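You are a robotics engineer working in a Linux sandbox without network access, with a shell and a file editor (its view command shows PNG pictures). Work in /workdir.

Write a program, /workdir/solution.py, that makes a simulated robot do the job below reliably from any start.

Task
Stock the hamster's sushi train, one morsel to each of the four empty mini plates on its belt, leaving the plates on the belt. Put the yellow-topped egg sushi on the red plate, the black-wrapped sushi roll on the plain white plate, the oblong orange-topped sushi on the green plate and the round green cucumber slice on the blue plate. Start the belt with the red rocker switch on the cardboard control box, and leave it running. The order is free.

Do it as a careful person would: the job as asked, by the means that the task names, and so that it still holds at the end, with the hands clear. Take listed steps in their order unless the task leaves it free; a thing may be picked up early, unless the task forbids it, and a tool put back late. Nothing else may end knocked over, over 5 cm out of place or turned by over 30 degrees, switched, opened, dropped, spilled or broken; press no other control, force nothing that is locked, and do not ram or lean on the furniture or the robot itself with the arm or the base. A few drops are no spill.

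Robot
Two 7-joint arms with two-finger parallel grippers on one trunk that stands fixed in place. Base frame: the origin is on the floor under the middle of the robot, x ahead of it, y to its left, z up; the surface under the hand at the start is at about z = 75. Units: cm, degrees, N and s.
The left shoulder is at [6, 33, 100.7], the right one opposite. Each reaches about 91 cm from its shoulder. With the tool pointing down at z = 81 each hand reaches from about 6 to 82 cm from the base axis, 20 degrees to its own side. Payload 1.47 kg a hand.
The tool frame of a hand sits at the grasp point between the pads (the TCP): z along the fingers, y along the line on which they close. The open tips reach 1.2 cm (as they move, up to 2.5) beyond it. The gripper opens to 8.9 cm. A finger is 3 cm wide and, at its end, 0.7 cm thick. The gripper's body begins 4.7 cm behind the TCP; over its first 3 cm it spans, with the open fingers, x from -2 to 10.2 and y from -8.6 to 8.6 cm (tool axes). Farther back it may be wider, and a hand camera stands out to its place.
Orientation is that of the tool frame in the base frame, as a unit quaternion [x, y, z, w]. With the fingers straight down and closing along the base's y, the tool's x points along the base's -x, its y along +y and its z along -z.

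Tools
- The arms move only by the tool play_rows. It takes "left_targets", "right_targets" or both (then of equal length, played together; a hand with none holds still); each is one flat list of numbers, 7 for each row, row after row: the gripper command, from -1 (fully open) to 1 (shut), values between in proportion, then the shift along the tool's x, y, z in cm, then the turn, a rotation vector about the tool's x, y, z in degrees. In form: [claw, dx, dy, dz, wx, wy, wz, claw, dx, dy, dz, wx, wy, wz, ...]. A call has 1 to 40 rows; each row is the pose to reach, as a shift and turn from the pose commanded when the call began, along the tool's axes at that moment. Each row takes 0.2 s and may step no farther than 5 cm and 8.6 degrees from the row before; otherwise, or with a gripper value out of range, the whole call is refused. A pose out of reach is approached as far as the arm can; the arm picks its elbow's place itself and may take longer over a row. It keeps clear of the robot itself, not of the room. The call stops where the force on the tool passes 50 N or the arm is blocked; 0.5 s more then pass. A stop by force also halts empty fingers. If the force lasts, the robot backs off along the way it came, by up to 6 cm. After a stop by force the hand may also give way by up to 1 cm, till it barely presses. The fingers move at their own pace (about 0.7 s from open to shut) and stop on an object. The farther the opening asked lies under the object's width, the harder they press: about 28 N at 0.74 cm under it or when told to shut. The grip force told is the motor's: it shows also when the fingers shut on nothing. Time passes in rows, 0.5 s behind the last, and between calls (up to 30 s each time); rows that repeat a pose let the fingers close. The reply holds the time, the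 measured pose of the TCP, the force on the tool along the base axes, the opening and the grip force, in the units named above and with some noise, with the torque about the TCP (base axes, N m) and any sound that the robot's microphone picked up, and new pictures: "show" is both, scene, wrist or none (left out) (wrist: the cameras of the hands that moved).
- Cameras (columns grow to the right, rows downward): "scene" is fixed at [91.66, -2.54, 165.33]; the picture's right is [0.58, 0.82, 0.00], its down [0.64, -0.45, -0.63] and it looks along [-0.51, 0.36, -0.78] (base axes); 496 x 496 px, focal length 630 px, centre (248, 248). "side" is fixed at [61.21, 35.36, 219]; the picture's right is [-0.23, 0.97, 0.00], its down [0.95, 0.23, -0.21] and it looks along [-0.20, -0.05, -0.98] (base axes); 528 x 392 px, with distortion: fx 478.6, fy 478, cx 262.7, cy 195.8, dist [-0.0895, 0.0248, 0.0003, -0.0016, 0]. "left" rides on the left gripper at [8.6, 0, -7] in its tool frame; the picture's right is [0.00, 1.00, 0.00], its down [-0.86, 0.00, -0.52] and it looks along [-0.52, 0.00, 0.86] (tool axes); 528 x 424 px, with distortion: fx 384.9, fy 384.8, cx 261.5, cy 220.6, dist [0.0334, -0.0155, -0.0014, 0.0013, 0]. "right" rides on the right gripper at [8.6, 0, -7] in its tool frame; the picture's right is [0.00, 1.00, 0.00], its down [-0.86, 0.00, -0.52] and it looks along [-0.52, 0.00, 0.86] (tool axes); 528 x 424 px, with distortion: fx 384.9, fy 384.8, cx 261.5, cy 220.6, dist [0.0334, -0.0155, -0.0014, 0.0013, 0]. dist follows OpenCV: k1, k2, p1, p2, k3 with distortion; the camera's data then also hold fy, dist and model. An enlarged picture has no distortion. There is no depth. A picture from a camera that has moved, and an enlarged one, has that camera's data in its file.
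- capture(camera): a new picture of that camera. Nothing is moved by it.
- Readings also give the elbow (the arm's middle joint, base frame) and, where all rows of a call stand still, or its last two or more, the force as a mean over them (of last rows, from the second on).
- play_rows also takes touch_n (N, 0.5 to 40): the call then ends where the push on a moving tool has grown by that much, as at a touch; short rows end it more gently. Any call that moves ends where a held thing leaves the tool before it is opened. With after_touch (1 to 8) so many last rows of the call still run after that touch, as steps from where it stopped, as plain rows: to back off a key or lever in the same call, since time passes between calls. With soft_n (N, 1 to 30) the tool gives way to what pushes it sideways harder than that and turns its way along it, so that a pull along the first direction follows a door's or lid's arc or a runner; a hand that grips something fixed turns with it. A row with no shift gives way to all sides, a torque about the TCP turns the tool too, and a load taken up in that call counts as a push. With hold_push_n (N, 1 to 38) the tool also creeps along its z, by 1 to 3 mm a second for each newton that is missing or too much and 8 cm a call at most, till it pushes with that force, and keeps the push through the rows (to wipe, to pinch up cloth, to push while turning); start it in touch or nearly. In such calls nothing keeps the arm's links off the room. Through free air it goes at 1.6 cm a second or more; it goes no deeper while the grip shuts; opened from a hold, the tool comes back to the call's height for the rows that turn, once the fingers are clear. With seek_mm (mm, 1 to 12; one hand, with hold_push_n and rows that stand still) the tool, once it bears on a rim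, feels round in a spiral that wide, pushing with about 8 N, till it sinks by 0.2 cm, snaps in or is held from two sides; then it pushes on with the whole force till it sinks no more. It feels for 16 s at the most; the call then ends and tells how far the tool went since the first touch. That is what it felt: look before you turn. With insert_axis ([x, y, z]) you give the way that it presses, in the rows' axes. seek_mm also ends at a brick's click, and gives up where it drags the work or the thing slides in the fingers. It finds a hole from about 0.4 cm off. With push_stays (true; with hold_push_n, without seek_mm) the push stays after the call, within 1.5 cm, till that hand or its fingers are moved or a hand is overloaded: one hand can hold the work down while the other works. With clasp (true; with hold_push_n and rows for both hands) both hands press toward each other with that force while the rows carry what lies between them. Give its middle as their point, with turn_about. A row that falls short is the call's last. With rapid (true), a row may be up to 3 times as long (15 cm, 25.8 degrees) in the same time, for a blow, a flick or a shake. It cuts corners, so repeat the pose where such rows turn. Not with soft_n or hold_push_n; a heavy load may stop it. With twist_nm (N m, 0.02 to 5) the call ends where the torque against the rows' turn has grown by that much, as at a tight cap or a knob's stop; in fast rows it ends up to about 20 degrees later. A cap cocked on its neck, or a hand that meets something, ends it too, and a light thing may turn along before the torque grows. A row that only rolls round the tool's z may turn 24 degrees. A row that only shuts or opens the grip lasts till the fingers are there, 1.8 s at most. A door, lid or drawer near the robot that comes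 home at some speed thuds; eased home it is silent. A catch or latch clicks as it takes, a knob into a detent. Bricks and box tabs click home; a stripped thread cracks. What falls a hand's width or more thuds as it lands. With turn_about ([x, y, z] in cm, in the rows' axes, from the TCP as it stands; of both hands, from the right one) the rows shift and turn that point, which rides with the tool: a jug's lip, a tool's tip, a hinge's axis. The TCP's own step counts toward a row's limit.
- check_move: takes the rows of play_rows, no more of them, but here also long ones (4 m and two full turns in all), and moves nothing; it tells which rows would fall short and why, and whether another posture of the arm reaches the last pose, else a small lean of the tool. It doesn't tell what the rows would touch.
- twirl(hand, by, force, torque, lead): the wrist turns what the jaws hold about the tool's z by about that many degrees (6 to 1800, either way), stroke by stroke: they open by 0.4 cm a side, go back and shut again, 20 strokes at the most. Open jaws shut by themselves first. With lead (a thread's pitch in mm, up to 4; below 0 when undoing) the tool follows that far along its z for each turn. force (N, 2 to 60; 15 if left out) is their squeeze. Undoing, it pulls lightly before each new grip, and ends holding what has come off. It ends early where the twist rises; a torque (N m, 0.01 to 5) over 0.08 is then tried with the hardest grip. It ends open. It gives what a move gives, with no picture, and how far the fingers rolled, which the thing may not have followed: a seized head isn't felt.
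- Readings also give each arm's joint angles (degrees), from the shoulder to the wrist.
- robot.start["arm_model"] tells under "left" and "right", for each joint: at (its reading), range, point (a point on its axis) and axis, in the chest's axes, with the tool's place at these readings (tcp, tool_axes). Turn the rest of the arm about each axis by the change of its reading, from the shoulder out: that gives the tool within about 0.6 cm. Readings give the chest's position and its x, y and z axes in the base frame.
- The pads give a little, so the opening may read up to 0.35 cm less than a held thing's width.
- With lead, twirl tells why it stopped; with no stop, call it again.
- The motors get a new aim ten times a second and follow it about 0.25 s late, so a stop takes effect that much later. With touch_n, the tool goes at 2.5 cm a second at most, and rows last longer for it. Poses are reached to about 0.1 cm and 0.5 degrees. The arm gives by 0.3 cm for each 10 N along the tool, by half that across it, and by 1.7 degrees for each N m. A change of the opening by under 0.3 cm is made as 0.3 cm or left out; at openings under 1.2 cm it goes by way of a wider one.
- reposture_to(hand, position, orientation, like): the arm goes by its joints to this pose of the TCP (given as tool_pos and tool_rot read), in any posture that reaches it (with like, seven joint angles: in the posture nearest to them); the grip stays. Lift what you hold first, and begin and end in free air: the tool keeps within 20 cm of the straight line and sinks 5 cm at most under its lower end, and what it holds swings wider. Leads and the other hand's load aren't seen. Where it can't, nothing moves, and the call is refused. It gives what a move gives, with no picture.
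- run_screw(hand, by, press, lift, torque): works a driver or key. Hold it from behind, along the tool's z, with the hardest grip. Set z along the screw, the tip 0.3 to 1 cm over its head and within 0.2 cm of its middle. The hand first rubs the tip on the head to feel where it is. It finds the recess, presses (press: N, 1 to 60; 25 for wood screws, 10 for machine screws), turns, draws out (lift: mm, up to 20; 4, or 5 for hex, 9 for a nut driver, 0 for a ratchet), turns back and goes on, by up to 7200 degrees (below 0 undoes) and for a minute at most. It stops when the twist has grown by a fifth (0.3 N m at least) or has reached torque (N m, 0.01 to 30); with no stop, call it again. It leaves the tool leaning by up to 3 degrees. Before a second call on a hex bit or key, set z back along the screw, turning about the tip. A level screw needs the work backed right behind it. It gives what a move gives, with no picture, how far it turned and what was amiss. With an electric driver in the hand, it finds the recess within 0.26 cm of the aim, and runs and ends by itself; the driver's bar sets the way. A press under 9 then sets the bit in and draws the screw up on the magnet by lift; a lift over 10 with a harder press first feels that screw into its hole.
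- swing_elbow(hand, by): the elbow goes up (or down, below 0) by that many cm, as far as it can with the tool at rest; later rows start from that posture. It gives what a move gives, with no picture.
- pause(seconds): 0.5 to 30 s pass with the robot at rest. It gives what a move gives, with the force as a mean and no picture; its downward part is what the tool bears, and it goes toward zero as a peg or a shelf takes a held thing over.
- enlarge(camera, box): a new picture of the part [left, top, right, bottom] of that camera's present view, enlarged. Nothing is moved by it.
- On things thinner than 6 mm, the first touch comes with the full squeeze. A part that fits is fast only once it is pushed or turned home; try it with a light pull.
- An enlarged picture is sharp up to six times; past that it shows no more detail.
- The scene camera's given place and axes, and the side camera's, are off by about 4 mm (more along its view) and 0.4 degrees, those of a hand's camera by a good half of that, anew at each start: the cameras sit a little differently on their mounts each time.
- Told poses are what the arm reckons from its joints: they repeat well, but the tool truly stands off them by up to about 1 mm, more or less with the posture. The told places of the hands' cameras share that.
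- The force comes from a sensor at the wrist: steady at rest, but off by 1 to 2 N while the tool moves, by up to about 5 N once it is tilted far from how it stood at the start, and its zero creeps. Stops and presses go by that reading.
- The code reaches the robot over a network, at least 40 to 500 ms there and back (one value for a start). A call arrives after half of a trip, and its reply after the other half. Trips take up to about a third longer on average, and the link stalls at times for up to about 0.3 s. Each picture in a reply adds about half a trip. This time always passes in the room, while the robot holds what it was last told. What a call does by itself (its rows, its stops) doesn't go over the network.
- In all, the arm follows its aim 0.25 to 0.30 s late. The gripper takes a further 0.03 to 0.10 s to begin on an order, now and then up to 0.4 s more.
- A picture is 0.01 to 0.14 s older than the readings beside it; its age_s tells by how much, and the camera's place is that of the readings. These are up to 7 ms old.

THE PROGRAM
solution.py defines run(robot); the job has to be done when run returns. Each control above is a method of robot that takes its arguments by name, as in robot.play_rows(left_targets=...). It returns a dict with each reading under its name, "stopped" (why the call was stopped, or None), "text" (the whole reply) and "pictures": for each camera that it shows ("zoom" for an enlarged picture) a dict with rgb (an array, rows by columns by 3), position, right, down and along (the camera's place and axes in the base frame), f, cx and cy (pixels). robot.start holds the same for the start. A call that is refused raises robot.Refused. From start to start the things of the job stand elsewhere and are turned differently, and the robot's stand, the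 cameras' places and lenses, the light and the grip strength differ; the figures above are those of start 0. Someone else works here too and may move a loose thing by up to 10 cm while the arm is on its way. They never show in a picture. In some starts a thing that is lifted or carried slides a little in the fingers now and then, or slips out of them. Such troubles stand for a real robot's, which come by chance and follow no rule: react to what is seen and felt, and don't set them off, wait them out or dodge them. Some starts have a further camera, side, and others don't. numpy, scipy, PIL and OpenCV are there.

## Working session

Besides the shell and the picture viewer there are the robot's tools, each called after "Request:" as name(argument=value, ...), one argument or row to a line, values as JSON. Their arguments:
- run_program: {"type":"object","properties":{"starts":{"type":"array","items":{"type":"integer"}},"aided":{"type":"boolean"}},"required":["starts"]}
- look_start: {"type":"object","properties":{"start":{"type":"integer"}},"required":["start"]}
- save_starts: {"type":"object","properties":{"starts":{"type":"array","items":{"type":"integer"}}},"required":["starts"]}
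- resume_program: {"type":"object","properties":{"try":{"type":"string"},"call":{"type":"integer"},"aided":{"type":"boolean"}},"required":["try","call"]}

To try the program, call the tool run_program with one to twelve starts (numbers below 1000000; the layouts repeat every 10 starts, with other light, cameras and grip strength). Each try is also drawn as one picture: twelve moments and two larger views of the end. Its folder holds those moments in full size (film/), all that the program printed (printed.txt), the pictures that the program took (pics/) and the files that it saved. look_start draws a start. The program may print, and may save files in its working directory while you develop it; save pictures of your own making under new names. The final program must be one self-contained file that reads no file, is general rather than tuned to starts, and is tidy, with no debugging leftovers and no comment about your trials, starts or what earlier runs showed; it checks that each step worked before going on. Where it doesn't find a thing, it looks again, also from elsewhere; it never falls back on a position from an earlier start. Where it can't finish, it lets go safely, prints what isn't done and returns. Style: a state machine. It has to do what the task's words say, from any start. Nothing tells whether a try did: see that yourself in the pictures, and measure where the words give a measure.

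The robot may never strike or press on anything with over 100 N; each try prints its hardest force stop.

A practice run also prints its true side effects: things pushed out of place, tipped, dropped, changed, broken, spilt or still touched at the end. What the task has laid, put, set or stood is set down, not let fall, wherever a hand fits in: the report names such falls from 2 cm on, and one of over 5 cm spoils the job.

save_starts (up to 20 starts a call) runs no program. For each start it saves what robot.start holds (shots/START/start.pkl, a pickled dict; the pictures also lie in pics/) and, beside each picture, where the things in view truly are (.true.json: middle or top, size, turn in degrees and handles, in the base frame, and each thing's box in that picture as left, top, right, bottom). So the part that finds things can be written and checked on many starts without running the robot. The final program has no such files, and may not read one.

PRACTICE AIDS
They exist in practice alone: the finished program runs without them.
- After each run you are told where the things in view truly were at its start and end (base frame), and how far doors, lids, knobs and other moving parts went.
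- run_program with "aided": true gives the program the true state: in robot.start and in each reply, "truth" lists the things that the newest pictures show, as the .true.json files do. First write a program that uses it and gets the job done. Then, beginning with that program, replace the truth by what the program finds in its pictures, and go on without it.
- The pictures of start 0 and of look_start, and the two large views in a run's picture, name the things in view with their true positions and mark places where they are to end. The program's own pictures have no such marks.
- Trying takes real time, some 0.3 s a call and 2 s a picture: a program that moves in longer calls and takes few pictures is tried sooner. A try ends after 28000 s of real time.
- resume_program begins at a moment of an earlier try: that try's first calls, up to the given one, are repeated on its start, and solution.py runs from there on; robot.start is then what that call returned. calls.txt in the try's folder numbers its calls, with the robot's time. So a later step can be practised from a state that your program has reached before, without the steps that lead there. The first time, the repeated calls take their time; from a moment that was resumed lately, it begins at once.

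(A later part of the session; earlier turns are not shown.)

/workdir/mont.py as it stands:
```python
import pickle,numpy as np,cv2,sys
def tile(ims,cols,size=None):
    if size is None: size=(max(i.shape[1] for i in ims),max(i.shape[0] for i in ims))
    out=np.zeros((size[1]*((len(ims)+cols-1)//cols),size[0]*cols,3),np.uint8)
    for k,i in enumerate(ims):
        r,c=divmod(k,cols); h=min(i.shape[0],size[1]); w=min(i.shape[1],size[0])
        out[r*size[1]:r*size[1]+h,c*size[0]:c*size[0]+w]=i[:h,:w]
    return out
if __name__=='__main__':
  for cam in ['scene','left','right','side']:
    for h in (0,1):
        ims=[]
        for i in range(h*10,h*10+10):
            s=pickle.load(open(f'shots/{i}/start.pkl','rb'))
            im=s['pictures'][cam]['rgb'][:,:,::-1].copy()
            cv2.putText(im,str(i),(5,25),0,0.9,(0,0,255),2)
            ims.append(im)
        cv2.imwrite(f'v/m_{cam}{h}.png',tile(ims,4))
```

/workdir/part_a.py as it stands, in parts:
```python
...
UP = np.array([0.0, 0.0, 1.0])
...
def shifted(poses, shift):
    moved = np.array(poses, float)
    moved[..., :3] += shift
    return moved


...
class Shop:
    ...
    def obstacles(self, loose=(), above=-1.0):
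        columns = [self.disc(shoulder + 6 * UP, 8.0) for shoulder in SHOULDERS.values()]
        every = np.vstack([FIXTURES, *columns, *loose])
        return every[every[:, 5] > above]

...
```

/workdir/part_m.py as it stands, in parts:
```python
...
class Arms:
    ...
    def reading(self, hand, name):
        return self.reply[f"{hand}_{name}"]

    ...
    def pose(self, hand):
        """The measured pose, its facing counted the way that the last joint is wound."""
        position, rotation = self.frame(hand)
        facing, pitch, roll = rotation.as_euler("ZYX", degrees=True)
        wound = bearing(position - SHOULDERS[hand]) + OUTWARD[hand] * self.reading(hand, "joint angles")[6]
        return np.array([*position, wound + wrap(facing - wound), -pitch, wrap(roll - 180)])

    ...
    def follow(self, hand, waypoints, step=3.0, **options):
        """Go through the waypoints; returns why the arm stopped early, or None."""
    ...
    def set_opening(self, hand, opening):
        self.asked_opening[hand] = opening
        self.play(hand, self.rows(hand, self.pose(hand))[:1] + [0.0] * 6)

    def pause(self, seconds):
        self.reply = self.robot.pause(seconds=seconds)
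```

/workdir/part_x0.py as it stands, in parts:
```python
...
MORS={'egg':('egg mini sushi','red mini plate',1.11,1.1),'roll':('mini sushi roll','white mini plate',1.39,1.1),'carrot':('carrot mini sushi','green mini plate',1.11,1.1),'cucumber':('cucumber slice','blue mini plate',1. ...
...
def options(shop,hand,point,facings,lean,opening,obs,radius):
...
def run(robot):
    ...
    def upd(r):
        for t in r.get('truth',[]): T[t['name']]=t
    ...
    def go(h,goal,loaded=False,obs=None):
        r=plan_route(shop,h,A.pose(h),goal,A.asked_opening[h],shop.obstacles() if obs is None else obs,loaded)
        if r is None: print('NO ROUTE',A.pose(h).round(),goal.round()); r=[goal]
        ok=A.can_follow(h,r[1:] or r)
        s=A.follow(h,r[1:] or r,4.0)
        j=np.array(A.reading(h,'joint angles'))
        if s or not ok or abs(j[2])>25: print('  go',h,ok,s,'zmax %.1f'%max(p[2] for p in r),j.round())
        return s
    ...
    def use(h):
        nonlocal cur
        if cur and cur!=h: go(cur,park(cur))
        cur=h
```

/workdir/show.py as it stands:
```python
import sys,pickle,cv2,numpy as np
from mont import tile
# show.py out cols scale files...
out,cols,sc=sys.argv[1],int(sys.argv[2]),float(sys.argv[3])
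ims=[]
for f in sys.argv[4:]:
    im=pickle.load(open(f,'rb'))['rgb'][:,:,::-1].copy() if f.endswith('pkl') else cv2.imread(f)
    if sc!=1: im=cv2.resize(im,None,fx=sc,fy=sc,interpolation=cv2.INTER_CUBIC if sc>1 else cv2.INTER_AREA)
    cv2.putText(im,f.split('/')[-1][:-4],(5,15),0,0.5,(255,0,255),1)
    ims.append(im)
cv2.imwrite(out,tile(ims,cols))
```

Request:
run_program(
  starts=[5],
  aided=true,
)

```text
start 5: the program ran to its end; ended at 473 s after 475 calls; force stops 0; side effects: nigiri carrot tipped; roll broken; cucumber broken; picture: runs/005_start5/film.png
truly, at the start (base frame, cm): egg mini sushi middle [43.7, 21.6, 75.5], turned -17.0 degrees; red mini plate middle [79.7, 37.1, 80.8], turned -82.0 degrees; mini sushi roll middle [41.8, 29.8, 75.5], turned 67.0 degrees; white mini plate middle [79.8, 43.5, 80.8], turned -90.0 degrees; carrot mini sushi middle [48.0, 39.6, 75.5], turned 114.0 degrees; green mini plate middle [80.0, 48.0, 80.8], turned -90.0 degrees; cucumber slice middle [54.0, 35.9, 75.2], turned -100.0 degrees; blue mini plate middle [83.8, 32.2, 80.8], turned -90.0 degrees; belt switch middle [71.2, 16.8, 79.8], turned to -11.0 degrees (shut -11.0, open 11.0); direction lever middle [70.4, 6.0, 81.4], turned to -24.0 degrees (shut -24.0, open 24.0); lantern switch middle [71.2, 2.0, 79.8], turned to -11.0 degrees (shut -11.0, open 11.0); speed dial middle [71.2, 11.3, 80.2], turned to 0.0 degrees (shut -120.0, open 120.0); lap reset button middle [76.4, 3.4, 81.4], slid to -0.0 (shut 0.0, open 0.2); water dish middle [70.0, -7.0, 76.5], turned -90.0 degrees; sponge middle [70.0, -18.0, 76.6]; lid middle [83.0, -21.0, 96.0], turned -90.0 degrees
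truly, at the end (base frame, cm): egg mini sushi middle [43.8, 21.8, 75.5], turned -17.0 degrees; red mini plate middle [79.7, 37.1, 80.8], turned -82.0 degrees; mini sushi roll middle [42.0, 29.6, 75.5], turned 69.0 degrees; white mini plate middle [79.8, 43.5, 80.8], turned -90.0 degrees; carrot mini sushi middle [57.3, 40.3, 75.4], turned 118.0 degrees; green mini plate middle [80.0, 48.0, 80.8], turned -90.0 degrees; cucumber slice middle [54.0, 35.9, 75.2], turned -100.0 degrees; blue mini plate middle [83.8, 32.2, 80.8], turned -90.0 degrees; belt switch middle [71.2, 16.8, 79.8], turned to -11.0 degrees (shut -11.0, open 11.0); cardboard mini crate middle [75.4, 43.0, 76.3], turned -54.0 degrees; cardboard mini stool middle [73.6, 50.4, 77.0], turned -88.0 degrees; white mini saucer middle [75.6, 47.5, 75.7], turned -90.0 degrees; chequered mini plate middle [79.7, 51.6, 80.8], turned -70.0 degrees; dried chicken shred middle [79.7, 51.6, 80.9], turned -42.0 degrees; speed dial middle [71.2, 11.3, 80.2], turned to 0.0 degrees (shut -120.0, open 120.0); mini gourd ornament middle [84.5, 39.0, 81.9], turned -90.0 degrees
truly, parts that move: belt switch turns from -11 (shut) to 11 (open) degrees: -11 at the start, -11 to -11 on the way, -11 at the end; direction lever turns from -24 (shut) to 24 (open) degrees: -24 at the start, -24 to -24 on the way, -24 at the end; lantern switch turns from -11 (shut) to 11 (open) degrees: -11 at the start, -11 to -11 on the way, -11 at the end; speed dial turns from -120 (shut) to 120 (open) degrees: 0 at the start, 0 to 0 on the way, 0 at the end; lap reset button slides from 0 (shut) to 2 (open) mm: -0 at the start, -0 to -0 on the way, -0 at the end
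  go left True None zmax 110.0 [-30. -20. -37. 110. -12.  86.  11.]
  go right False None zmax 110.0 [-43. -17. -27. 110.  -8.  85.   7.]
NO ROUTE [42. 29. 80. 60. 31. -0.] [ 48.  40.  79. -66.   0.  -0.]
  go left True None zmax 80.3 [ 32.  19. -32. 130. -10.  30.  85.]
  go left True None zmax 80.3 [ 32.  20. -31. 129.  -9.  31.  85.]
NO ROUTE [54. 36. 79. 75. 15. -0.] [ 54.  36.  80. -60.  30.  -0.]
  go left True None zmax 79.5 [-84.  45.  68. 134. -27.  24. -60.]
  go left True None zmax 80.4 [-84.  45.  68. 134. -27.  24. -60.]
  go left True None zmax 80.4 [-83.  45.  67. 134. -27.  24. -60.]
```

```bash
cd /workdir; cat $(ls -d runs/* | tail -1)/log.txt
```

```text
egg 0 z 0.11 1.39/0.2 0.71/23.1 0.92/0.0 0.92/0.0 stopped in row 1 (left hand): the held thing left the tool; the commanded pose is now the measured one 0.5
egg 0 z 0.12 1.33/0.0 0.85/0.1 0.85/0.2 0.85/0.1 None 0.5
egg 0 z 0.13 1.36/0.1 0.92/0.1 0.92/0.1 0.92/0.1 None 0.5
egg 15 z 0.14 1.33/0.0 0.85/0.1 0.85/0.1 0.85/0.1 None 0.5
egg 15 z 0.13 1.36/0.0 0.88/0.0 0.88/0.0 0.88/0.1 None 0.5
egg 30 z 0.11 1.39/0.0 0.85/0.5 0.85/0.5 0.85/0.2 None 1.6
egg 30 z 0.12 1.33/0.1 0.88/0.0 0.88/0.0 0.88/0.1 None 0.5
egg 30 z 0.14 1.36/0.0 0.95/0.0 0.95/0.1 0.95/0.0 None 0.5
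roll 0 z 0.11 1.63/0.1 1.22/1.6 1.22/2.7 1.22/2.2 None 1.5
roll 0 z 0.13 1.63/0.0 1.12/18.0 1.16/0.0 1.16/0.1 stopped in row 1 (left hand): the held thing left the tool; the commanded pose is now the measured one 0.5
roll 0 z 0.12 1.63/0.1 1.16/0.0 1.16/0.1 1.16/0.0 None 0.5
roll 15 z 0.12 1.63/0.1 1.22/1.9 1.22/2.2 1.22/2.0 None 1.5
roll 15 z 0.14 1.63/0.1 1.16/0.1 1.19/0.7 1.19/0.7 None 1.5
roll 30 z 0.13 1.67/0.1 1.16/0.0 1.16/0.0 1.16/0.0 None 0.5
roll 30 z 0.12 1.67/0.0 1.16/0.0 1.16/0.0 1.16/0.0 None 0.5
roll 30 z 0.13 1.67/0.2 1.16/0.1 1.16/0.0 1.16/0.1 None 0.5
carrot 0 z 0.14 1.39/0.1 0.85/0.1 0.85/0.5 0.85/0.4 None 1.5
carrot 0 z 0.15 1.33/0.0 0.88/0.1 0.88/0.1 0.88/0.0 None 0.5
carrot 15 z 0.15 1.39/0.1 0.92/0.0 0.92/0.0 0.92/0.0 None 0.4
carrot 15 z 0.14 1.33/0.0 0.85/0.4 0.85/0.1 0.85/0.3 None 1.4
carrot 30 z 0.13 1.36/0.0 0.92/0.2 0.92/0.2 0.92/0.1 None 0.4
carrot 30 z 0.15 1.39/0.0 0.85/0.6 0.85/0.8 0.85/0.6 None 1.4
carrot 30 z 0.14 1.33/0.1 0.88/0.0 0.88/0.1 0.88/0.1 None 0.4
cucumber 0 z 0.09 2.21/0.0 1.73/0.0 1.73/0.1 1.73/0.1 None 0.2
cucumber 0 z 0.10 2.24/0.1 1.73/0.1 1.73/0.1 1.73/0.1 None 0.2
cucumber 0 z 0.10 2.24/0.0 1.73/0.1 1.73/0.1 1.73/0.1 None 0.2
cucumber 15 z 0.09 2.24/0.0 1.84/2.1 1.84/2.8 1.84/1.0 None 1.2
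cucumber 15 z 0.09 2.21/0.0 1.84/2.2 1.84/2.2 1.84/2.0 None 1.2
cucumber 30 z 0.10 2.21/0.1 1.80/0.0 1.80/0.1 1.80/0.0 None 0.2
cucumber 30 z 0.09 2.21/0.0 1.80/0.1 1.80/0.1 1.80/0.0 None 0.2
cucumber 30 z 0.10 2.21/0.0 1.80/0.1 1.80/0.1 1.80/0.0 None 0.2
```

```bash
cd /workdir; python3 - <<'E'
for r,a,b in (('003_start0',14,60),('005_start5',5,40),('005_start5',128,165),('005_start5',355,385)):
    L=[l.split() for l in open(f'runs/{r}/calls.txt')]
    t=[float(l[1]) for l in L]
    print(r,' '.join(f"{L[i][0]}{L[i][3][:2]}:{t[i]-t[i-1]:.1f}" for i in range(a,b)))
E
R=runs/004_start4;  python3 show.py v/a.png 4 0.7 $R/06*.pkl $R/11*.pkl $R/22*.pkl $R/27*.pkl $R/31*.pkl $R/32*.pkl $R/33*.pkl $R/35*.pkl runs/004_start5/{18,19,23,16}*.pkl
```

```text
003_start0 15pl:1.7 16en:0.0 17pl:1.7 18pl:1.5 19pl:1.2 20pl:1.8 21ca:0.1 22pl:1.1 23en:0.1 24pl:1.5 25pl:1.2 26pl:1.3 27pl:1.0 28pl:1.3 29pl:1.2 30pl:1.7 31en:0.0 32pl:1.7 33pl:1.5 34pl:1.2 35pl:1.8 36ca:0.1 37pl:1.1 38en:0.0 39pl:1.5 40pl:1.5 41pl:1.2 42pl:1.1 43pl:1.0 44pl:1.2 45pl:1.7 46en:0.1 47pl:1.7 48pl:1.4 49pl:1.2 50pl:3.7 51ca:0.1 52pl:1.8 53en:0.1 54pl:1.5 55pl:1.2 56pl:1.3 57pl:1.0 58pl:1.5 59pl:2.0 60pl:1.6
005_start5 6ca:0.1 7pl:1.2 8ch:0.1 9pl:8.1 10ca:0.1 11pl:1.0 12pl:1.8 13pl:0.9 14pl:1.0 15pl:0.9 16pa:1.0 17pl:0.7 18ca:0.1 19pl:1.1 20pl:1.0 21pl:0.9 22pl:0.8 23ch:0.1 24pl:1.7 25ca:0.1 26pl:1.1 27pl:1.7 28pl:0.9 29pl:1.1 30pl:1.0 31pa:1.1 32pl:0.8 33ca:0.1 34pl:1.1 35pl:1.0 36pl:0.9 37pl:0.9 38ch:0.0 39pl:1.7 40ca:0.1
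005_start5 129pl:3.0 130ca:0.1 131pl:1.1 132pl:1.8 133pl:0.9 134pl:1.0 135pl:1.1 136pa:1.1 137pl:0.8 138ca:0.1 139pl:1.1 140pl:1.1 141pl:0.8 142pl:0.9 143ch:0.0 144pl:1.7 145ca:0.1 146pl:1.0 147pl:1.9 148pl:0.9 149pl:1.0 150pl:0.9 151pa:1.0 152pl:0.7 153ca:0.1 154pl:1.0 155pl:1.1 156pl:0.9 157pl:0.8 158ch:0.1 159pl:1.7 160ca:0.0 161pl:1.1 162pl:1.9 163pl:0.8 164pl:1.1 165pl:0.9
005_start5 356pl:1.1 357ch:0.0 358pl:4.7 359ca:0.1 360pl:1.1 361pl:1.8 362pl:0.8 363pl:1.1 364pl:1.6 365pa:1.1 366pl:0.9 367ca:0.1 368pl:1.1 369pl:1.0 370pl:0.8 371pl:0.9 372ch:0.1 373pl:1.6 374ca:0.1 375pl:1.1 376pl:2.0 377pl:0.8 378pl:1.1 379pl:1.0 380pa:1.1 381pl:0.9 382ca:0.1 383pl:1.1 384pl:1.0 385pl:1.0
```

View /workdir/v/a.png

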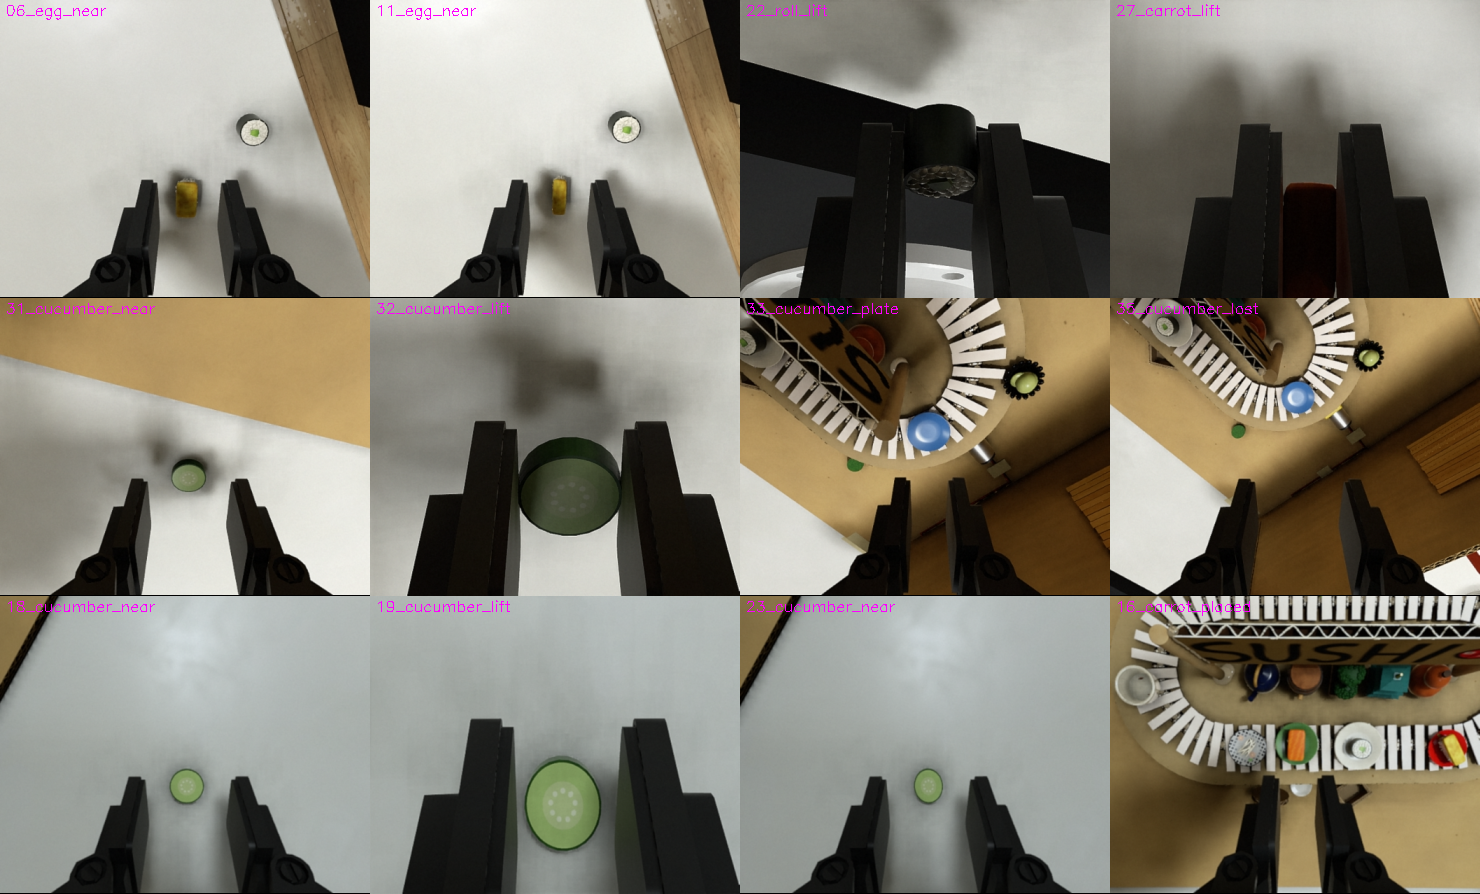

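```bash
cd /workdir
cat part_a.py part_m.py part_x0.py > solution.py; cat >> solution.py <<'E'
    def rd(h): return '%.2f/%.1f'%(A.reading(h,'opening'),A.reading(h,'grasp_force'))
    out=[]; seed=int(robot.start['left_tool_pos'][0]*100)
    for i,(m,(name,plate,w,ht)) in enumerate(MORS.items()):
        lean=(0,25)[(i+seed)%2]
        for k in range(3):
            t=T[name]; p=np.array([*t['centre'][:2],75.1]); h='left' if p[1]>0 else 'right'; use(h)
            fs=[t['yaw'],t['yaw']+180] if m in('egg','carrot') else np.arange(0,360,15)
            P=options(shop,h,p,fs,lean,w+1.8,shop.obstacles([],1),1)[1]
            A.set_opening(h,w+1.4); go(h,shifted(P,8*UP)); A.follow(h,[shifted(P,1.5*UP)]); A.pause(1); upd(robot.capture(camera=h))
            if np.linalg.norm(np.array(T[name]['centre'][:2])-p[:2])<0.3: break
        A.follow(h,[shifted(P,0.3*UP)],1.0); s=A.follow(h,[shifted(P,-0.5*UP)],0.1,touch_n=2.5)
        A.follow(h,[shifted(A.pose(h),0.1*UP)])
        l=f'{m} {h} {lean}: '; best=0
        for c in np.arange(w-0.02,w-0.45,-0.03):
            A.set_opening(h,w+0.45); t0=A.reply['clock']
            A.set_opening(h,c); l+='[%.2f '%c+rd(h); dt=A.reply['clock']-t0; f0=A.reading(h,'grasp_force'); l+=' t%.1f'%dt if dt>1.35 else ''
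            if f0>0.35: A.pause(3); l+=' '+rd(h)
            l+='] '; f=A.reading(h,'grasp_force')
            if f0>12 or f>12 or (best>1.5 and f<0.3): break
            best=max(best,f)
        A.set_opening(h,w+1.4); A.follow(h,[shifted(A.pose(h),6*UP)]); upd(A.reply)
        out.append(l)
    open('log.txt','w').write('\n'.join(out)+'\n')
E
sed -i 's/if s or not ok or abs(j\[2\])>25: print/if s: print/' solution.py
```

```text
(no output)
```

Request:
run_program(
  starts=[2,3,6,9],
  aided=true,
)

```text
start 2: the program ran to its end; ended at 421 s after 203 calls; force stops 0; side effects: nigiri egg broken; picture: runs/006_start2/film.png
truly, at the start (base frame, cm): egg mini sushi middle [51.8, 14.4, 75.5], turned -123.0 degrees; red mini plate middle [74.7, 32.1, 80.8], turned -82.0 degrees; mini sushi roll middle [37.9, 35.0, 75.5], turned -83.0 degrees; white mini plate middle [74.8, 38.6, 80.8], turned -90.0 degrees; carrot mini sushi middle [35.6, 26.0, 75.5], turned 81.0 degrees; green mini plate middle [75.0, 43.0, 80.8], turned -90.0 degrees; cucumber slice middle [53.7, 8.1, 75.2], turned -126.0 degrees; blue mini plate middle [78.8, 27.2, 80.8], turned -90.0 degrees; belt switch middle [66.2, 11.8, 79.8], turned to -11.0 degrees (shut -11.0, open 11.0); direction lever middle [65.4, 1.1, 81.4], turned to -24.0 degrees (shut -24.0, open 24.0); lantern switch middle [66.2, -3.0, 79.8], turned to -11.0 degrees (shut -11.0, open 11.0); speed dial middle [66.2, 6.3, 80.2], turned to 0.0 degrees (shut -120.0, open 120.0); lap reset button middle [71.4, -1.6, 81.4], slid to -0.0 (shut 0.0, open 0.2); cardboard mini stool middle [68.6, 45.4, 77.0], turned -88.0 degrees; cardboard mini crate middle [70.4, 38.0, 76.3], turned -54.0 degrees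; water dish middle [65.0, -12.0, 76.5], turned -90.0 degrees
truly, at the end (base frame, cm): egg mini sushi middle [51.7, 14.3, 75.5], turned -123.0 degrees; red mini plate middle [74.7, 32.1, 80.8], turned -82.0 degrees; mini sushi roll middle [38.9, 27.3, 75.5], turned -89.0 degrees; white mini plate middle [74.8, 38.6, 80.8], turned -90.0 degrees; carrot mini sushi middle [35.6, 26.0, 75.5], turned 81.0 degrees; green mini plate middle [75.0, 43.0, 80.8], turned -90.0 degrees; cucumber slice middle [53.7, 8.1, 75.2], turned -127.0 degrees; blue mini plate middle [78.8, 27.2, 80.8], turned -90.0 degrees; belt switch middle [66.2, 11.8, 79.8], turned to -11.0 degrees (shut -11.0, open 11.0); speed dial middle [66.2, 6.3, 80.2], turned to 0.0 degrees (shut -120.0, open 120.0); direction lever middle [65.4, 1.1, 81.4], turned to -24.0 degrees (shut -24.0, open 24.0); lantern switch middle [66.2, -3.0, 79.8], turned to -11.0 degrees (shut -11.0, open 11.0); water dish middle [65.0, -12.0, 76.5], turned -90.0 degrees; dusting brush middle [83.0, 5.2, 83.1], turned -91.0 degrees; brush pot middle [83.0, 7.0, 79.3], turned -90.0 degrees; sponge middle [65.0, -23.0, 76.6]
truly, parts that move: belt switch turns from -11 (shut) to 11 (open) degrees: -11 at the start, -11 to -11 on the way, -11 at the end; direction lever turns from -24 (shut) to 24 (open) degrees: -24 at the start, -24 to -24 on the way, -24 at the end; lantern switch turns from -11 (shut) to 11 (open) degrees: -11 at the start, -11 to -11 on the way, -11 at the end; speed dial turns from -120 (shut) to 120 (open) degrees: 0 at the start, 0 to 0 on the way, 0 at the end; lap reset button slides from 0 (shut) to 2 (open) mm: -0 at the start, -0 to -0 on the way, -0 at the end

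start 3: the program ran to its end; ended at 301 s after 166 calls; force stops 0; side effects: roll broken; cucumber broken; picture: runs/006_start3/film.png
truly, at the start (base frame, cm): egg mini sushi middle [36.5, -7.8, 75.5], turned -140.0 degrees; red mini plate middle [75.0, -4.4, 80.8], turned 8.0 degrees; mini sushi roll middle [48.2, 13.6, 75.5], turned -73.0 degrees; white mini plate middle [74.8, -1.5, 80.8], turned -90.0 degrees; carrot mini sushi middle [36.0, 15.8, 75.5], turned -128.0 degrees; green mini plate middle [75.0, 3.0, 80.8], turned -90.0 degrees; cucumber slice middle [35.1, -15.3, 75.2], turned -147.0 degrees; blue mini plate middle [78.8, -12.8, 80.8], turned -90.0 degrees; belt switch middle [66.2, -28.2, 79.8], turned to -11.0 degrees (shut -11.0, open 11.0); food tray middle [66.2, 29.2, 76.1], turned -90.0 degrees; broccoli floret middle [68.7, 24.5, 76.6], turned -98.0 degrees; broccoli floret middle [69.2, 31.0, 76.6], turned -89.0 degrees; cardboard mini stool middle [68.6, 5.4, 77.0], turned -88.0 degrees; chequered mini plate middle [74.7, 6.6, 80.8], turned -70.0 degrees; mini bowl middle [78.9, 13.8, 81.3], turned -90.0 degrees; food pellet middle [62.6, 47.0, 76.8], turned -87.0 degrees
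truly, at the end (base frame, cm): egg mini sushi middle [36.5, -7.8, 75.5], turned -140.0 degrees; red mini plate middle [75.0, -4.4, 80.8], turned 8.0 degrees; mini sushi roll middle [48.2, 13.6, 75.5], turned -73.0 degrees; white mini plate middle [74.8, -1.5, 80.8], turned -90.0 degrees; carrot mini sushi middle [36.0, 15.8, 75.5], turned -128.0 degrees; green mini plate middle [75.0, 3.0, 80.8], turned -90.0 degrees; cucumber slice middle [35.0, -15.3, 75.2], turned -147.0 degrees; blue mini plate middle [78.8, -12.8, 80.8], turned -90.0 degrees; belt switch middle [66.2, -28.2, 79.8], turned to -11.0 degrees (shut -11.0, open 11.0); speed dial middle [66.2, -33.7, 80.2], turned to 0.0 degrees (shut -120.0, open 120.0); cardboard mini crate middle [70.4, -2.0, 76.3], turned -54.0 degrees; direction lever middle [65.4, -39.0, 81.4], turned to -24.0 degrees (shut -24.0, open 24.0); cardboard mini stool middle [68.6, 5.4, 77.0], turned -88.0 degrees; white mini saucer middle [70.6, 2.5, 75.7], turned -90.0 degrees; lantern switch middle [66.2, -43.0, 79.8], turned to -11.0 degrees (shut -11.0, open 11.0); lap reset button middle [71.4, -41.6, 81.4], slid to -0.0 (shut 0.0, open 0.2)
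truly, parts that move: belt switch turns from -11 (shut) to 11 (open) degrees: -11 at the start, -11 to -11 on the way, -11 at the end; speed dial turns from -120 (shut) to 120 (open) degrees: 0 at the start, 0 to 0 on the way, 0 at the end; direction lever turns from -24 (shut) to 24 (open) degrees: -24 at the start, -24 to -24 on the way, -24 at the end; lantern switch turns from -11 (shut) to 11 (open) degrees: -11 at the start, -11 to -11 on the way, -11 at the end; lap reset button slides from 0 (shut) to 2 (open) mm: -0 at the start, -0 to -0 on the way, -0 at the end

start 6: the program ran to its end; ended at 302 s after 152 calls; force stops 0; side effects: nigiri carrot broken; picture: runs/006_start6/film.png
truly, at the start (base frame, cm): egg mini sushi middle [36.3, -2.4, 75.5], turned -85.0 degrees; red mini plate middle [69.7, -2.9, 80.8], turned -82.0 degrees; mini sushi roll middle [35.4, -16.9, 75.5], turned 173.0 degrees; white mini plate middle [69.8, 3.5, 80.8], turned -90.0 degrees; carrot mini sushi middle [46.9, -2.5, 75.5], turned -5.0 degrees; green mini plate middle [70.0, 8.0, 80.8], turned -90.0 degrees; cucumber slice middle [51.9, -37.5, 75.2], turned -21.0 degrees; blue mini plate middle [73.8, -7.8, 80.8], turned -90.0 degrees; belt switch middle [61.2, -23.2, 79.8], turned to -11.0 degrees (shut -11.0, open 11.0); direction lever middle [60.4, -34.0, 81.4], turned to -24.0 degrees (shut -24.0, open 24.0); speed dial middle [61.2, -28.7, 80.2], turned to 0.0 degrees (shut -120.0, open 120.0); lantern switch middle [61.2, -38.0, 79.8], turned to -11.0 degrees (shut -11.0, open 11.0); cardboard mini stool middle [63.6, 10.4, 77.0], turned -88.0 degrees; lap reset button middle [66.4, -36.6, 81.4], slid to -0.0 (shut 0.0, open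 0.2); dried chicken shred middle [69.7, 11.6, 80.9], turned -42.0 degrees; chequered mini plate middle [69.7, 11.6, 80.8], turned -70.0 degrees
truly, at the end (base frame, cm): egg mini sushi middle [36.2, -2.4, 75.5], turned -85.0 degrees; red mini plate middle [69.7, -2.9, 80.8], turned -82.0 degrees; mini sushi roll middle [35.4, -16.9, 75.5], turned 173.0 degrees; white mini plate middle [69.8, 3.5, 80.8], turned -90.0 degrees; carrot mini sushi middle [46.8, -2.6, 75.5], turned -5.0 degrees; green mini plate middle [70.0, 8.0, 80.8], turned -90.0 degrees; cucumber slice middle [51.9, -37.5, 75.2], turned -20.0 degrees; blue mini plate middle [73.8, -7.8, 80.8], turned -90.0 degrees; belt switch middle [61.2, -23.2, 79.8], turned to -11.0 degrees (shut -11.0, open 11.0); direction lever middle [60.4, -34.0, 81.4], turned to -24.0 degrees (shut -24.0, open 24.0); lantern switch middle [61.2, -38.0, 79.8], turned to -11.0 degrees (shut -11.0, open 11.0); speed dial middle [61.2, -28.7, 80.2], turned to 0.0 degrees (shut -120.0, open 120.0); water dish middle [60.0, -47.0, 76.5], turned -90.0 degrees; sponge middle [60.0, -58.0, 76.6]; belt switch box cord middle [77.0, -44.2, 76.0]; dusting brush middle [78.0, -29.8, 83.1], turned -91.0 degrees
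truly, parts that move: belt switch turns from -11 (shut) to 11 (open) degrees: -11 at the start, -11 to -11 on the way, -11 at the end; direction lever turns from -24 (shut) to 24 (open) degrees: -24 at the start, -24 to -24 on the way, -24 at the end; speed dial turns from -120 (shut) to 120 (open) degrees: 0 at the start, 0 to 0 on the way, 0 at the end; lantern switch turns from -11 (shut) to 11 (open) degrees: -11 at the start, -11 to -11 on the way, -11 at the end; lap reset button slides from 0 (shut) to 2 (open) mm: -0 at the start, -0 to -0 on the way, -0 at the end

start 9: the program ran to its end; ended at 326 s after 182 calls; force stops 0; side effects: none; picture: runs/006_start9/film.png
truly, at the start (base frame, cm): egg mini sushi middle [44.9, 40.8, 75.5], turned -93.0 degrees; red mini plate middle [70.0, 29.8, 80.8], turned 38.0 degrees; mini sushi roll middle [33.9, 40.5, 75.5], turned 175.0 degrees; white mini plate middle [69.8, 33.6, 80.8], turned -90.0 degrees; carrot mini sushi middle [45.3, 56.9, 75.5], turned 147.0 degrees; green mini plate middle [70.0, 38.0, 80.8], turned -90.0 degrees; cucumber slice middle [47.4, -8.2, 75.2], turned -125.0 degrees; blue mini plate middle [73.8, 22.2, 80.8], turned -90.0 degrees; belt switch middle [61.2, 6.8, 79.8], turned to -11.0 degrees (shut -11.0, open 11.0); direction lever middle [60.4, -3.9, 81.4], turned to -24.0 degrees (shut -24.0, open 24.0); speed dial middle [61.2, 1.3, 80.2], turned to 0.0 degrees (shut -120.0, open 120.0); lantern switch middle [61.2, -8.0, 79.8], turned to -11.0 degrees (shut -11.0, open 11.0); lap reset button middle [66.4, -6.6, 81.4], slid to -0.0 (shut 0.0, open 0.2); water dish middle [60.0, -17.0, 76.5], turned -90.0 degrees; dusting brush middle [78.0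, 0.2, 83.1], turned -91.0 degrees; brush pot middle [78.0, 2.0, 79.3], turned -90.0 degrees
truly, at the end (base frame, cm): egg mini sushi middle [44.9, 40.8, 75.5], turned -93.0 degrees; red mini plate middle [70.0, 29.8, 80.8], turned 38.0 degrees; mini sushi roll middle [33.9, 40.5, 75.5], turned 175.0 degrees; white mini plate middle [69.8, 33.6, 80.8], turned -90.0 degrees; carrot mini sushi middle [45.3, 56.9, 75.5], turned 147.0 degrees; green mini plate middle [70.0, 38.0, 80.8], turned -90.0 degrees; cucumber slice middle [47.5, -8.2, 75.2], turned -126.0 degrees; blue mini plate middle [73.8, 22.2, 80.8], turned -90.0 degrees; belt switch middle [61.2, 6.8, 79.8], turned to -11.0 degrees (shut -11.0, open 11.0); direction lever middle [60.4, -3.9, 81.4], turned to -24.0 degrees (shut -24.0, open 24.0); lantern switch middle [61.2, -8.0, 79.8], turned to -11.0 degrees (shut -11.0, open 11.0); speed dial middle [61.2, 1.3, 80.2], turned to 0.0 degrees (shut -120.0, open 120.0); water dish middle [60.0, -17.0, 76.5], turned -90.0 degrees; sponge middle [60.0, -28.0, 76.6]; belt switch box cord middle [77.0, -14.2, 76.0]; dusting brush middle [78.0, 0.2, 83.1], turned -91.0 degrees
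truly, parts that move: belt switch turns from -11 (shut) to 11 (open) degrees: -11 at the start, -11 to -11 on the way, -11 at the end; direction lever turns from -24 (shut) to 24 (open) degrees: -24 at the start, -24 to -24 on the way, -24 at the end; speed dial turns from -120 (shut) to 120 (open) degrees: 0 at the start, 0 to 0 on the way, 0 at the end; lantern switch turns from -11 (shut) to 11 (open) degrees: -11 at the start, -11 to -11 on the way, -11 at the end; lap reset button slides from 0 (shut) to 2 (open) mm: -0 at the start, -0 to -0 on the way, -0 at the end
```

```bash
cd /workdir; cat $(ls -d runs/* | tail -4 | sed 's#$#/log.txt#')
```

```text
egg left 25: [1.09 1.11/0.8 t1.5 1.11/0.1] [1.06 1.04/0.7 t1.4 1.07/1.3] [1.03 1.11/1.1 t1.5 1.11/1.1] [1.00 1.04/1.1 t1.4 1.04/0.5] [0.97 0.96/2.2 t1.4 1.00/2.3] [0.94 1.00/1.4 t1.4 1.00/1.8] [0.91 0.96/0.1 t1.8] 
roll left 0: [1.37 1.41/0.7 t1.4 1.41/0.3] [1.34 1.41/0.4 t1.4 1.41/0.3] [1.31 1.33/0.9 1.33/0.7] [1.28 1.26/0.0 t1.8] [1.25 1.26/0.0 t1.4] [1.22 1.26/0.2 t1.5] [1.19 1.26/0.0] [1.16 1.15/0.6 1.15/0.9] [1.13 1.18/0.7 t1.5 1.18/0.9] [1.10 1.11/0.9 1.15/1.1] [1.07 1.11/1.7 t1.4 1.11/1.9] [1.04 1.07/2.6 t1.6 1.07/2.4] [1.01 1.07/3.5 t1.4 1.07/2.8] [0.98 1.04/3.6 1.04/3.4] [0.95 1.00/7.8 t1.5 1.00/7.4] 
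carrot left 25: [1.09 1.11/0.1 t1.4] [1.06 1.07/1.0 t1.4 1.07/1.2] [1.03 1.11/1.0 t1.4 1.11/1.2] [1.00 1.04/0.7 t1.4 1.04/1.2] [0.97 1.00/2.0 t1.5 1.00/2.5] [0.94 0.81/8.4 t1.9 0.81/8.0] [0.91 0.96/1.5 t1.4 0.96/1.2] [0.88 0.93/1.1 t1.5 0.93/1.3] [0.85 0.93/0.8 t1.4 0.93/1.4] [0.82 0.89/1.5 0.89/1.7] [0.79 0.89/1.8 t1.4 0.89/2.6] [0.76 0.85/3.7 0.85/3.1] [0.73 0.85/3.6 0.85/4.2] [0.70 0.85/4.5 t1.4 0.85/4.6] [0.67 0.85/4.9 0.85/4.5] 
cucumber left 0: [1.93 1.89/0.1 t1.4] [1.90 1.89/0.0 t1.4] [1.87 1.89/0.0] [1.84 1.85/1.4 t1.5 1.85/1.3] [1.81 1.89/0.7 t1.4 1.89/0.9] [1.78 1.85/1.4 t1.4 1.85/1.8] [1.75 1.85/2.5 t1.4 1.85/2.1] [1.72 1.85/2.2 t1.4 1.85/2.7] [1.69 1.85/2.7 t1.4 1.85/2.6] [1.66 1.85/3.1 1.85/2.3] [1.63 1.81/5.0 t1.5 1.81/5.0] [1.60 1.81/5.3 t1.4 1.81/5.9] [1.57 1.81/5.8 t1.4 1.81/6.1] [1.54 1.81/5.8 t1.4 1.81/6.0] [1.51 1.81/5.9 t1.4 1.81/5.3] 
egg right 0: [1.09 1.12/0.4 1.12/0.7] [1.06 1.12/0.3] [1.03 1.02/1.0 1.02/1.2] [1.00 0.93/7.3 0.93/7.3] [0.97 0.99/1.7 0.99/1.8] [0.94 1.28/0.1 t1.6] 
roll left 25: [1.37 1.41/0.4 1.41/0.0] [1.34 1.31/1.0 1.31/0.8] [1.31 1.34/0.6 1.34/0.6] [1.28 1.28/0.7 1.31/1.5] [1.25 1.22/0.1 t1.5] [1.22 1.22/0.6 1.22/0.7] [1.19 1.22/0.1] [1.16 1.15/1.0 1.15/1.1] [1.13 1.15/0.4 1.15/0.6] [1.10 1.12/0.8 1.12/1.4] [1.07 1.02/0.1 t1.5] [1.04 1.02/0.0] [1.01 1.02/0.0] [0.98 1.02/0.1] [0.95 0.93/1.6 0.93/1.1] 
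carrot left 0: [1.09 1.12/0.0] [1.06 1.02/0.7 1.02/0.9] [1.03 1.09/0.4 1.09/0.8] [1.00 0.99/1.4 0.99/1.6] [0.97 0.93/7.5 0.93/7.7] [0.94 0.99/2.0 0.99/2.0] [0.91 0.83/0.1 t1.6] 
cucumber right 25: [1.93 1.89/0.1] [1.90 1.89/0.0] [1.87 1.89/0.1] [1.84 1.89/0.7 1.89/1.4] [1.81 1.89/0.5 1.89/0.8] [1.78 1.82/1.5 1.82/1.6] [1.75 1.82/2.2 1.82/2.2] [1.72 1.82/2.8 1.82/2.1] [1.69 1.73/1.4 t1.9 1.73/1.5] [1.66 1.73/0.5 1.73/0.6] [1.63 1.73/1.9 1.73/1.8] [1.60 1.73/2.1 1.73/2.0] [1.57 1.60/0.0 t1.7] 
egg right 0: [1.09 1.12/0.3] [1.06 1.04/0.6 1.04/0.8] [1.03 1.08/0.4 1.08/1.3] [1.00 1.00/1.9 1.00/1.3] [0.97 0.84/9.2 0.84/7.9] [0.94 1.00/0.4 1.00/0.7] [0.91 0.80/7.9 t1.5 0.80/8.1] [0.88 0.80/12.8 0.76/10.2] 
roll right 25: [1.37 1.40/0.6 1.40/0.4] [1.34 1.32/0.9 1.32/0.9] [1.31 1.36/0.1] [1.28 1.28/1.3 1.28/1.1] [1.25 1.00/17.2 1.24/0.5] 
carrot right 0: [1.09 1.08/0.4 1.08/1.0] [1.06 1.08/0.4 1.08/0.7] [1.03 1.04/0.9 1.04/1.2] [1.00 1.04/0.9 1.04/0.8] [0.97 1.00/2.1 1.00/2.4] [0.94 1.00/0.7 1.00/1.2] [0.91 0.96/0.1 t1.8] 
cucumber right 25: [1.93 1.96/0.0] [1.90 1.88/0.7 1.88/0.6] [1.87 1.88/0.6 1.88/0.3] [1.84 1.88/0.1] [1.81 1.84/1.9 1.84/1.4] [1.78 1.84/2.1 1.84/2.3] [1.75 1.84/2.2 t1.4 1.84/2.5] [1.72 1.80/2.5 1.80/2.5] [1.69 1.80/2.3 1.80/3.3] [1.66 1.80/2.8 1.80/2.9] [1.63 1.80/3.9 1.80/4.9] [1.60 1.80/3.7 1.80/3.6] [1.57 1.80/4.9 1.80/4.9] [1.54 1.80/5.2 1.80/5.1] [1.51 1.80/5.3 1.80/5.1] 
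egg left 0: [1.09 1.13/0.5 1.13/0.2] [1.06 1.13/0.0] [1.03 1.03/1.0 1.03/1.0] [1.00 1.08/0.8 1.08/0.8] [0.97 0.99/1.7 0.99/1.4] [0.94 0.97/0.1 t1.6] [0.91 0.92/0.0] [0.88 0.87/0.2] [0.85 0.81/1.1 t1.5 0.81/0.5] [0.82 0.81/0.6 0.81/0.7] [0.79 0.85/0.2] [0.76 0.85/0.1] [0.73 0.76/0.5 0.76/1.3] [0.70 0.64/17.3 0.60/17.0] 
roll left 25: [1.37 1.40/0.0] [1.34 1.31/1.1 1.31/0.5] [1.31 1.36/0.7 1.36/0.7] [1.28 1.29/1.3 1.29/1.4] [1.25 1.20/3.3 1.20/3.2] [1.22 1.29/1.4 1.29/1.2] [1.19 1.24/1.9 1.24/2.0] [1.16 1.24/3.3 1.24/2.8] [1.13 1.24/1.8 1.24/2.0] [1.10 1.20/3.1 1.20/2.9] [1.07 1.79/0.0 t1.7] 
carrot left 0: [1.09 1.13/0.1] [1.06 1.03/0.9 1.03/0.9] [1.03 1.08/0.9 1.08/0.7] [1.00 1.03/1.9 1.03/1.3] [0.97 0.87/7.5 0.87/7.6] [0.94 0.99/2.2 0.99/2.1] [0.91 0.99/0.1 t1.7] 
cucumber right 25: [1.93 1.89/0.0] [1.90 1.89/0.1] [1.87 1.89/0.1] [1.84 1.84/0.7 1.84/1.0] [1.81 1.89/1.4 1.89/1.0] [1.78 1.84/1.8 1.84/1.8] [1.75 1.84/2.3 1.84/2.0] [1.72 1.84/2.5 1.84/2.2] [1.69 1.79/3.0 t1.6 1.79/3.5] [1.66 1.79/5.7 1.79/6.2] [1.63 1.79/7.1 1.79/6.6] [1.60 1.79/5.8 1.79/5.7] [1.57 1.79/7.3 1.79/7.2] [1.54 1.79/7.5 1.79/7.3] [1.51 1.79/6.8 1.79/7.4] 
```

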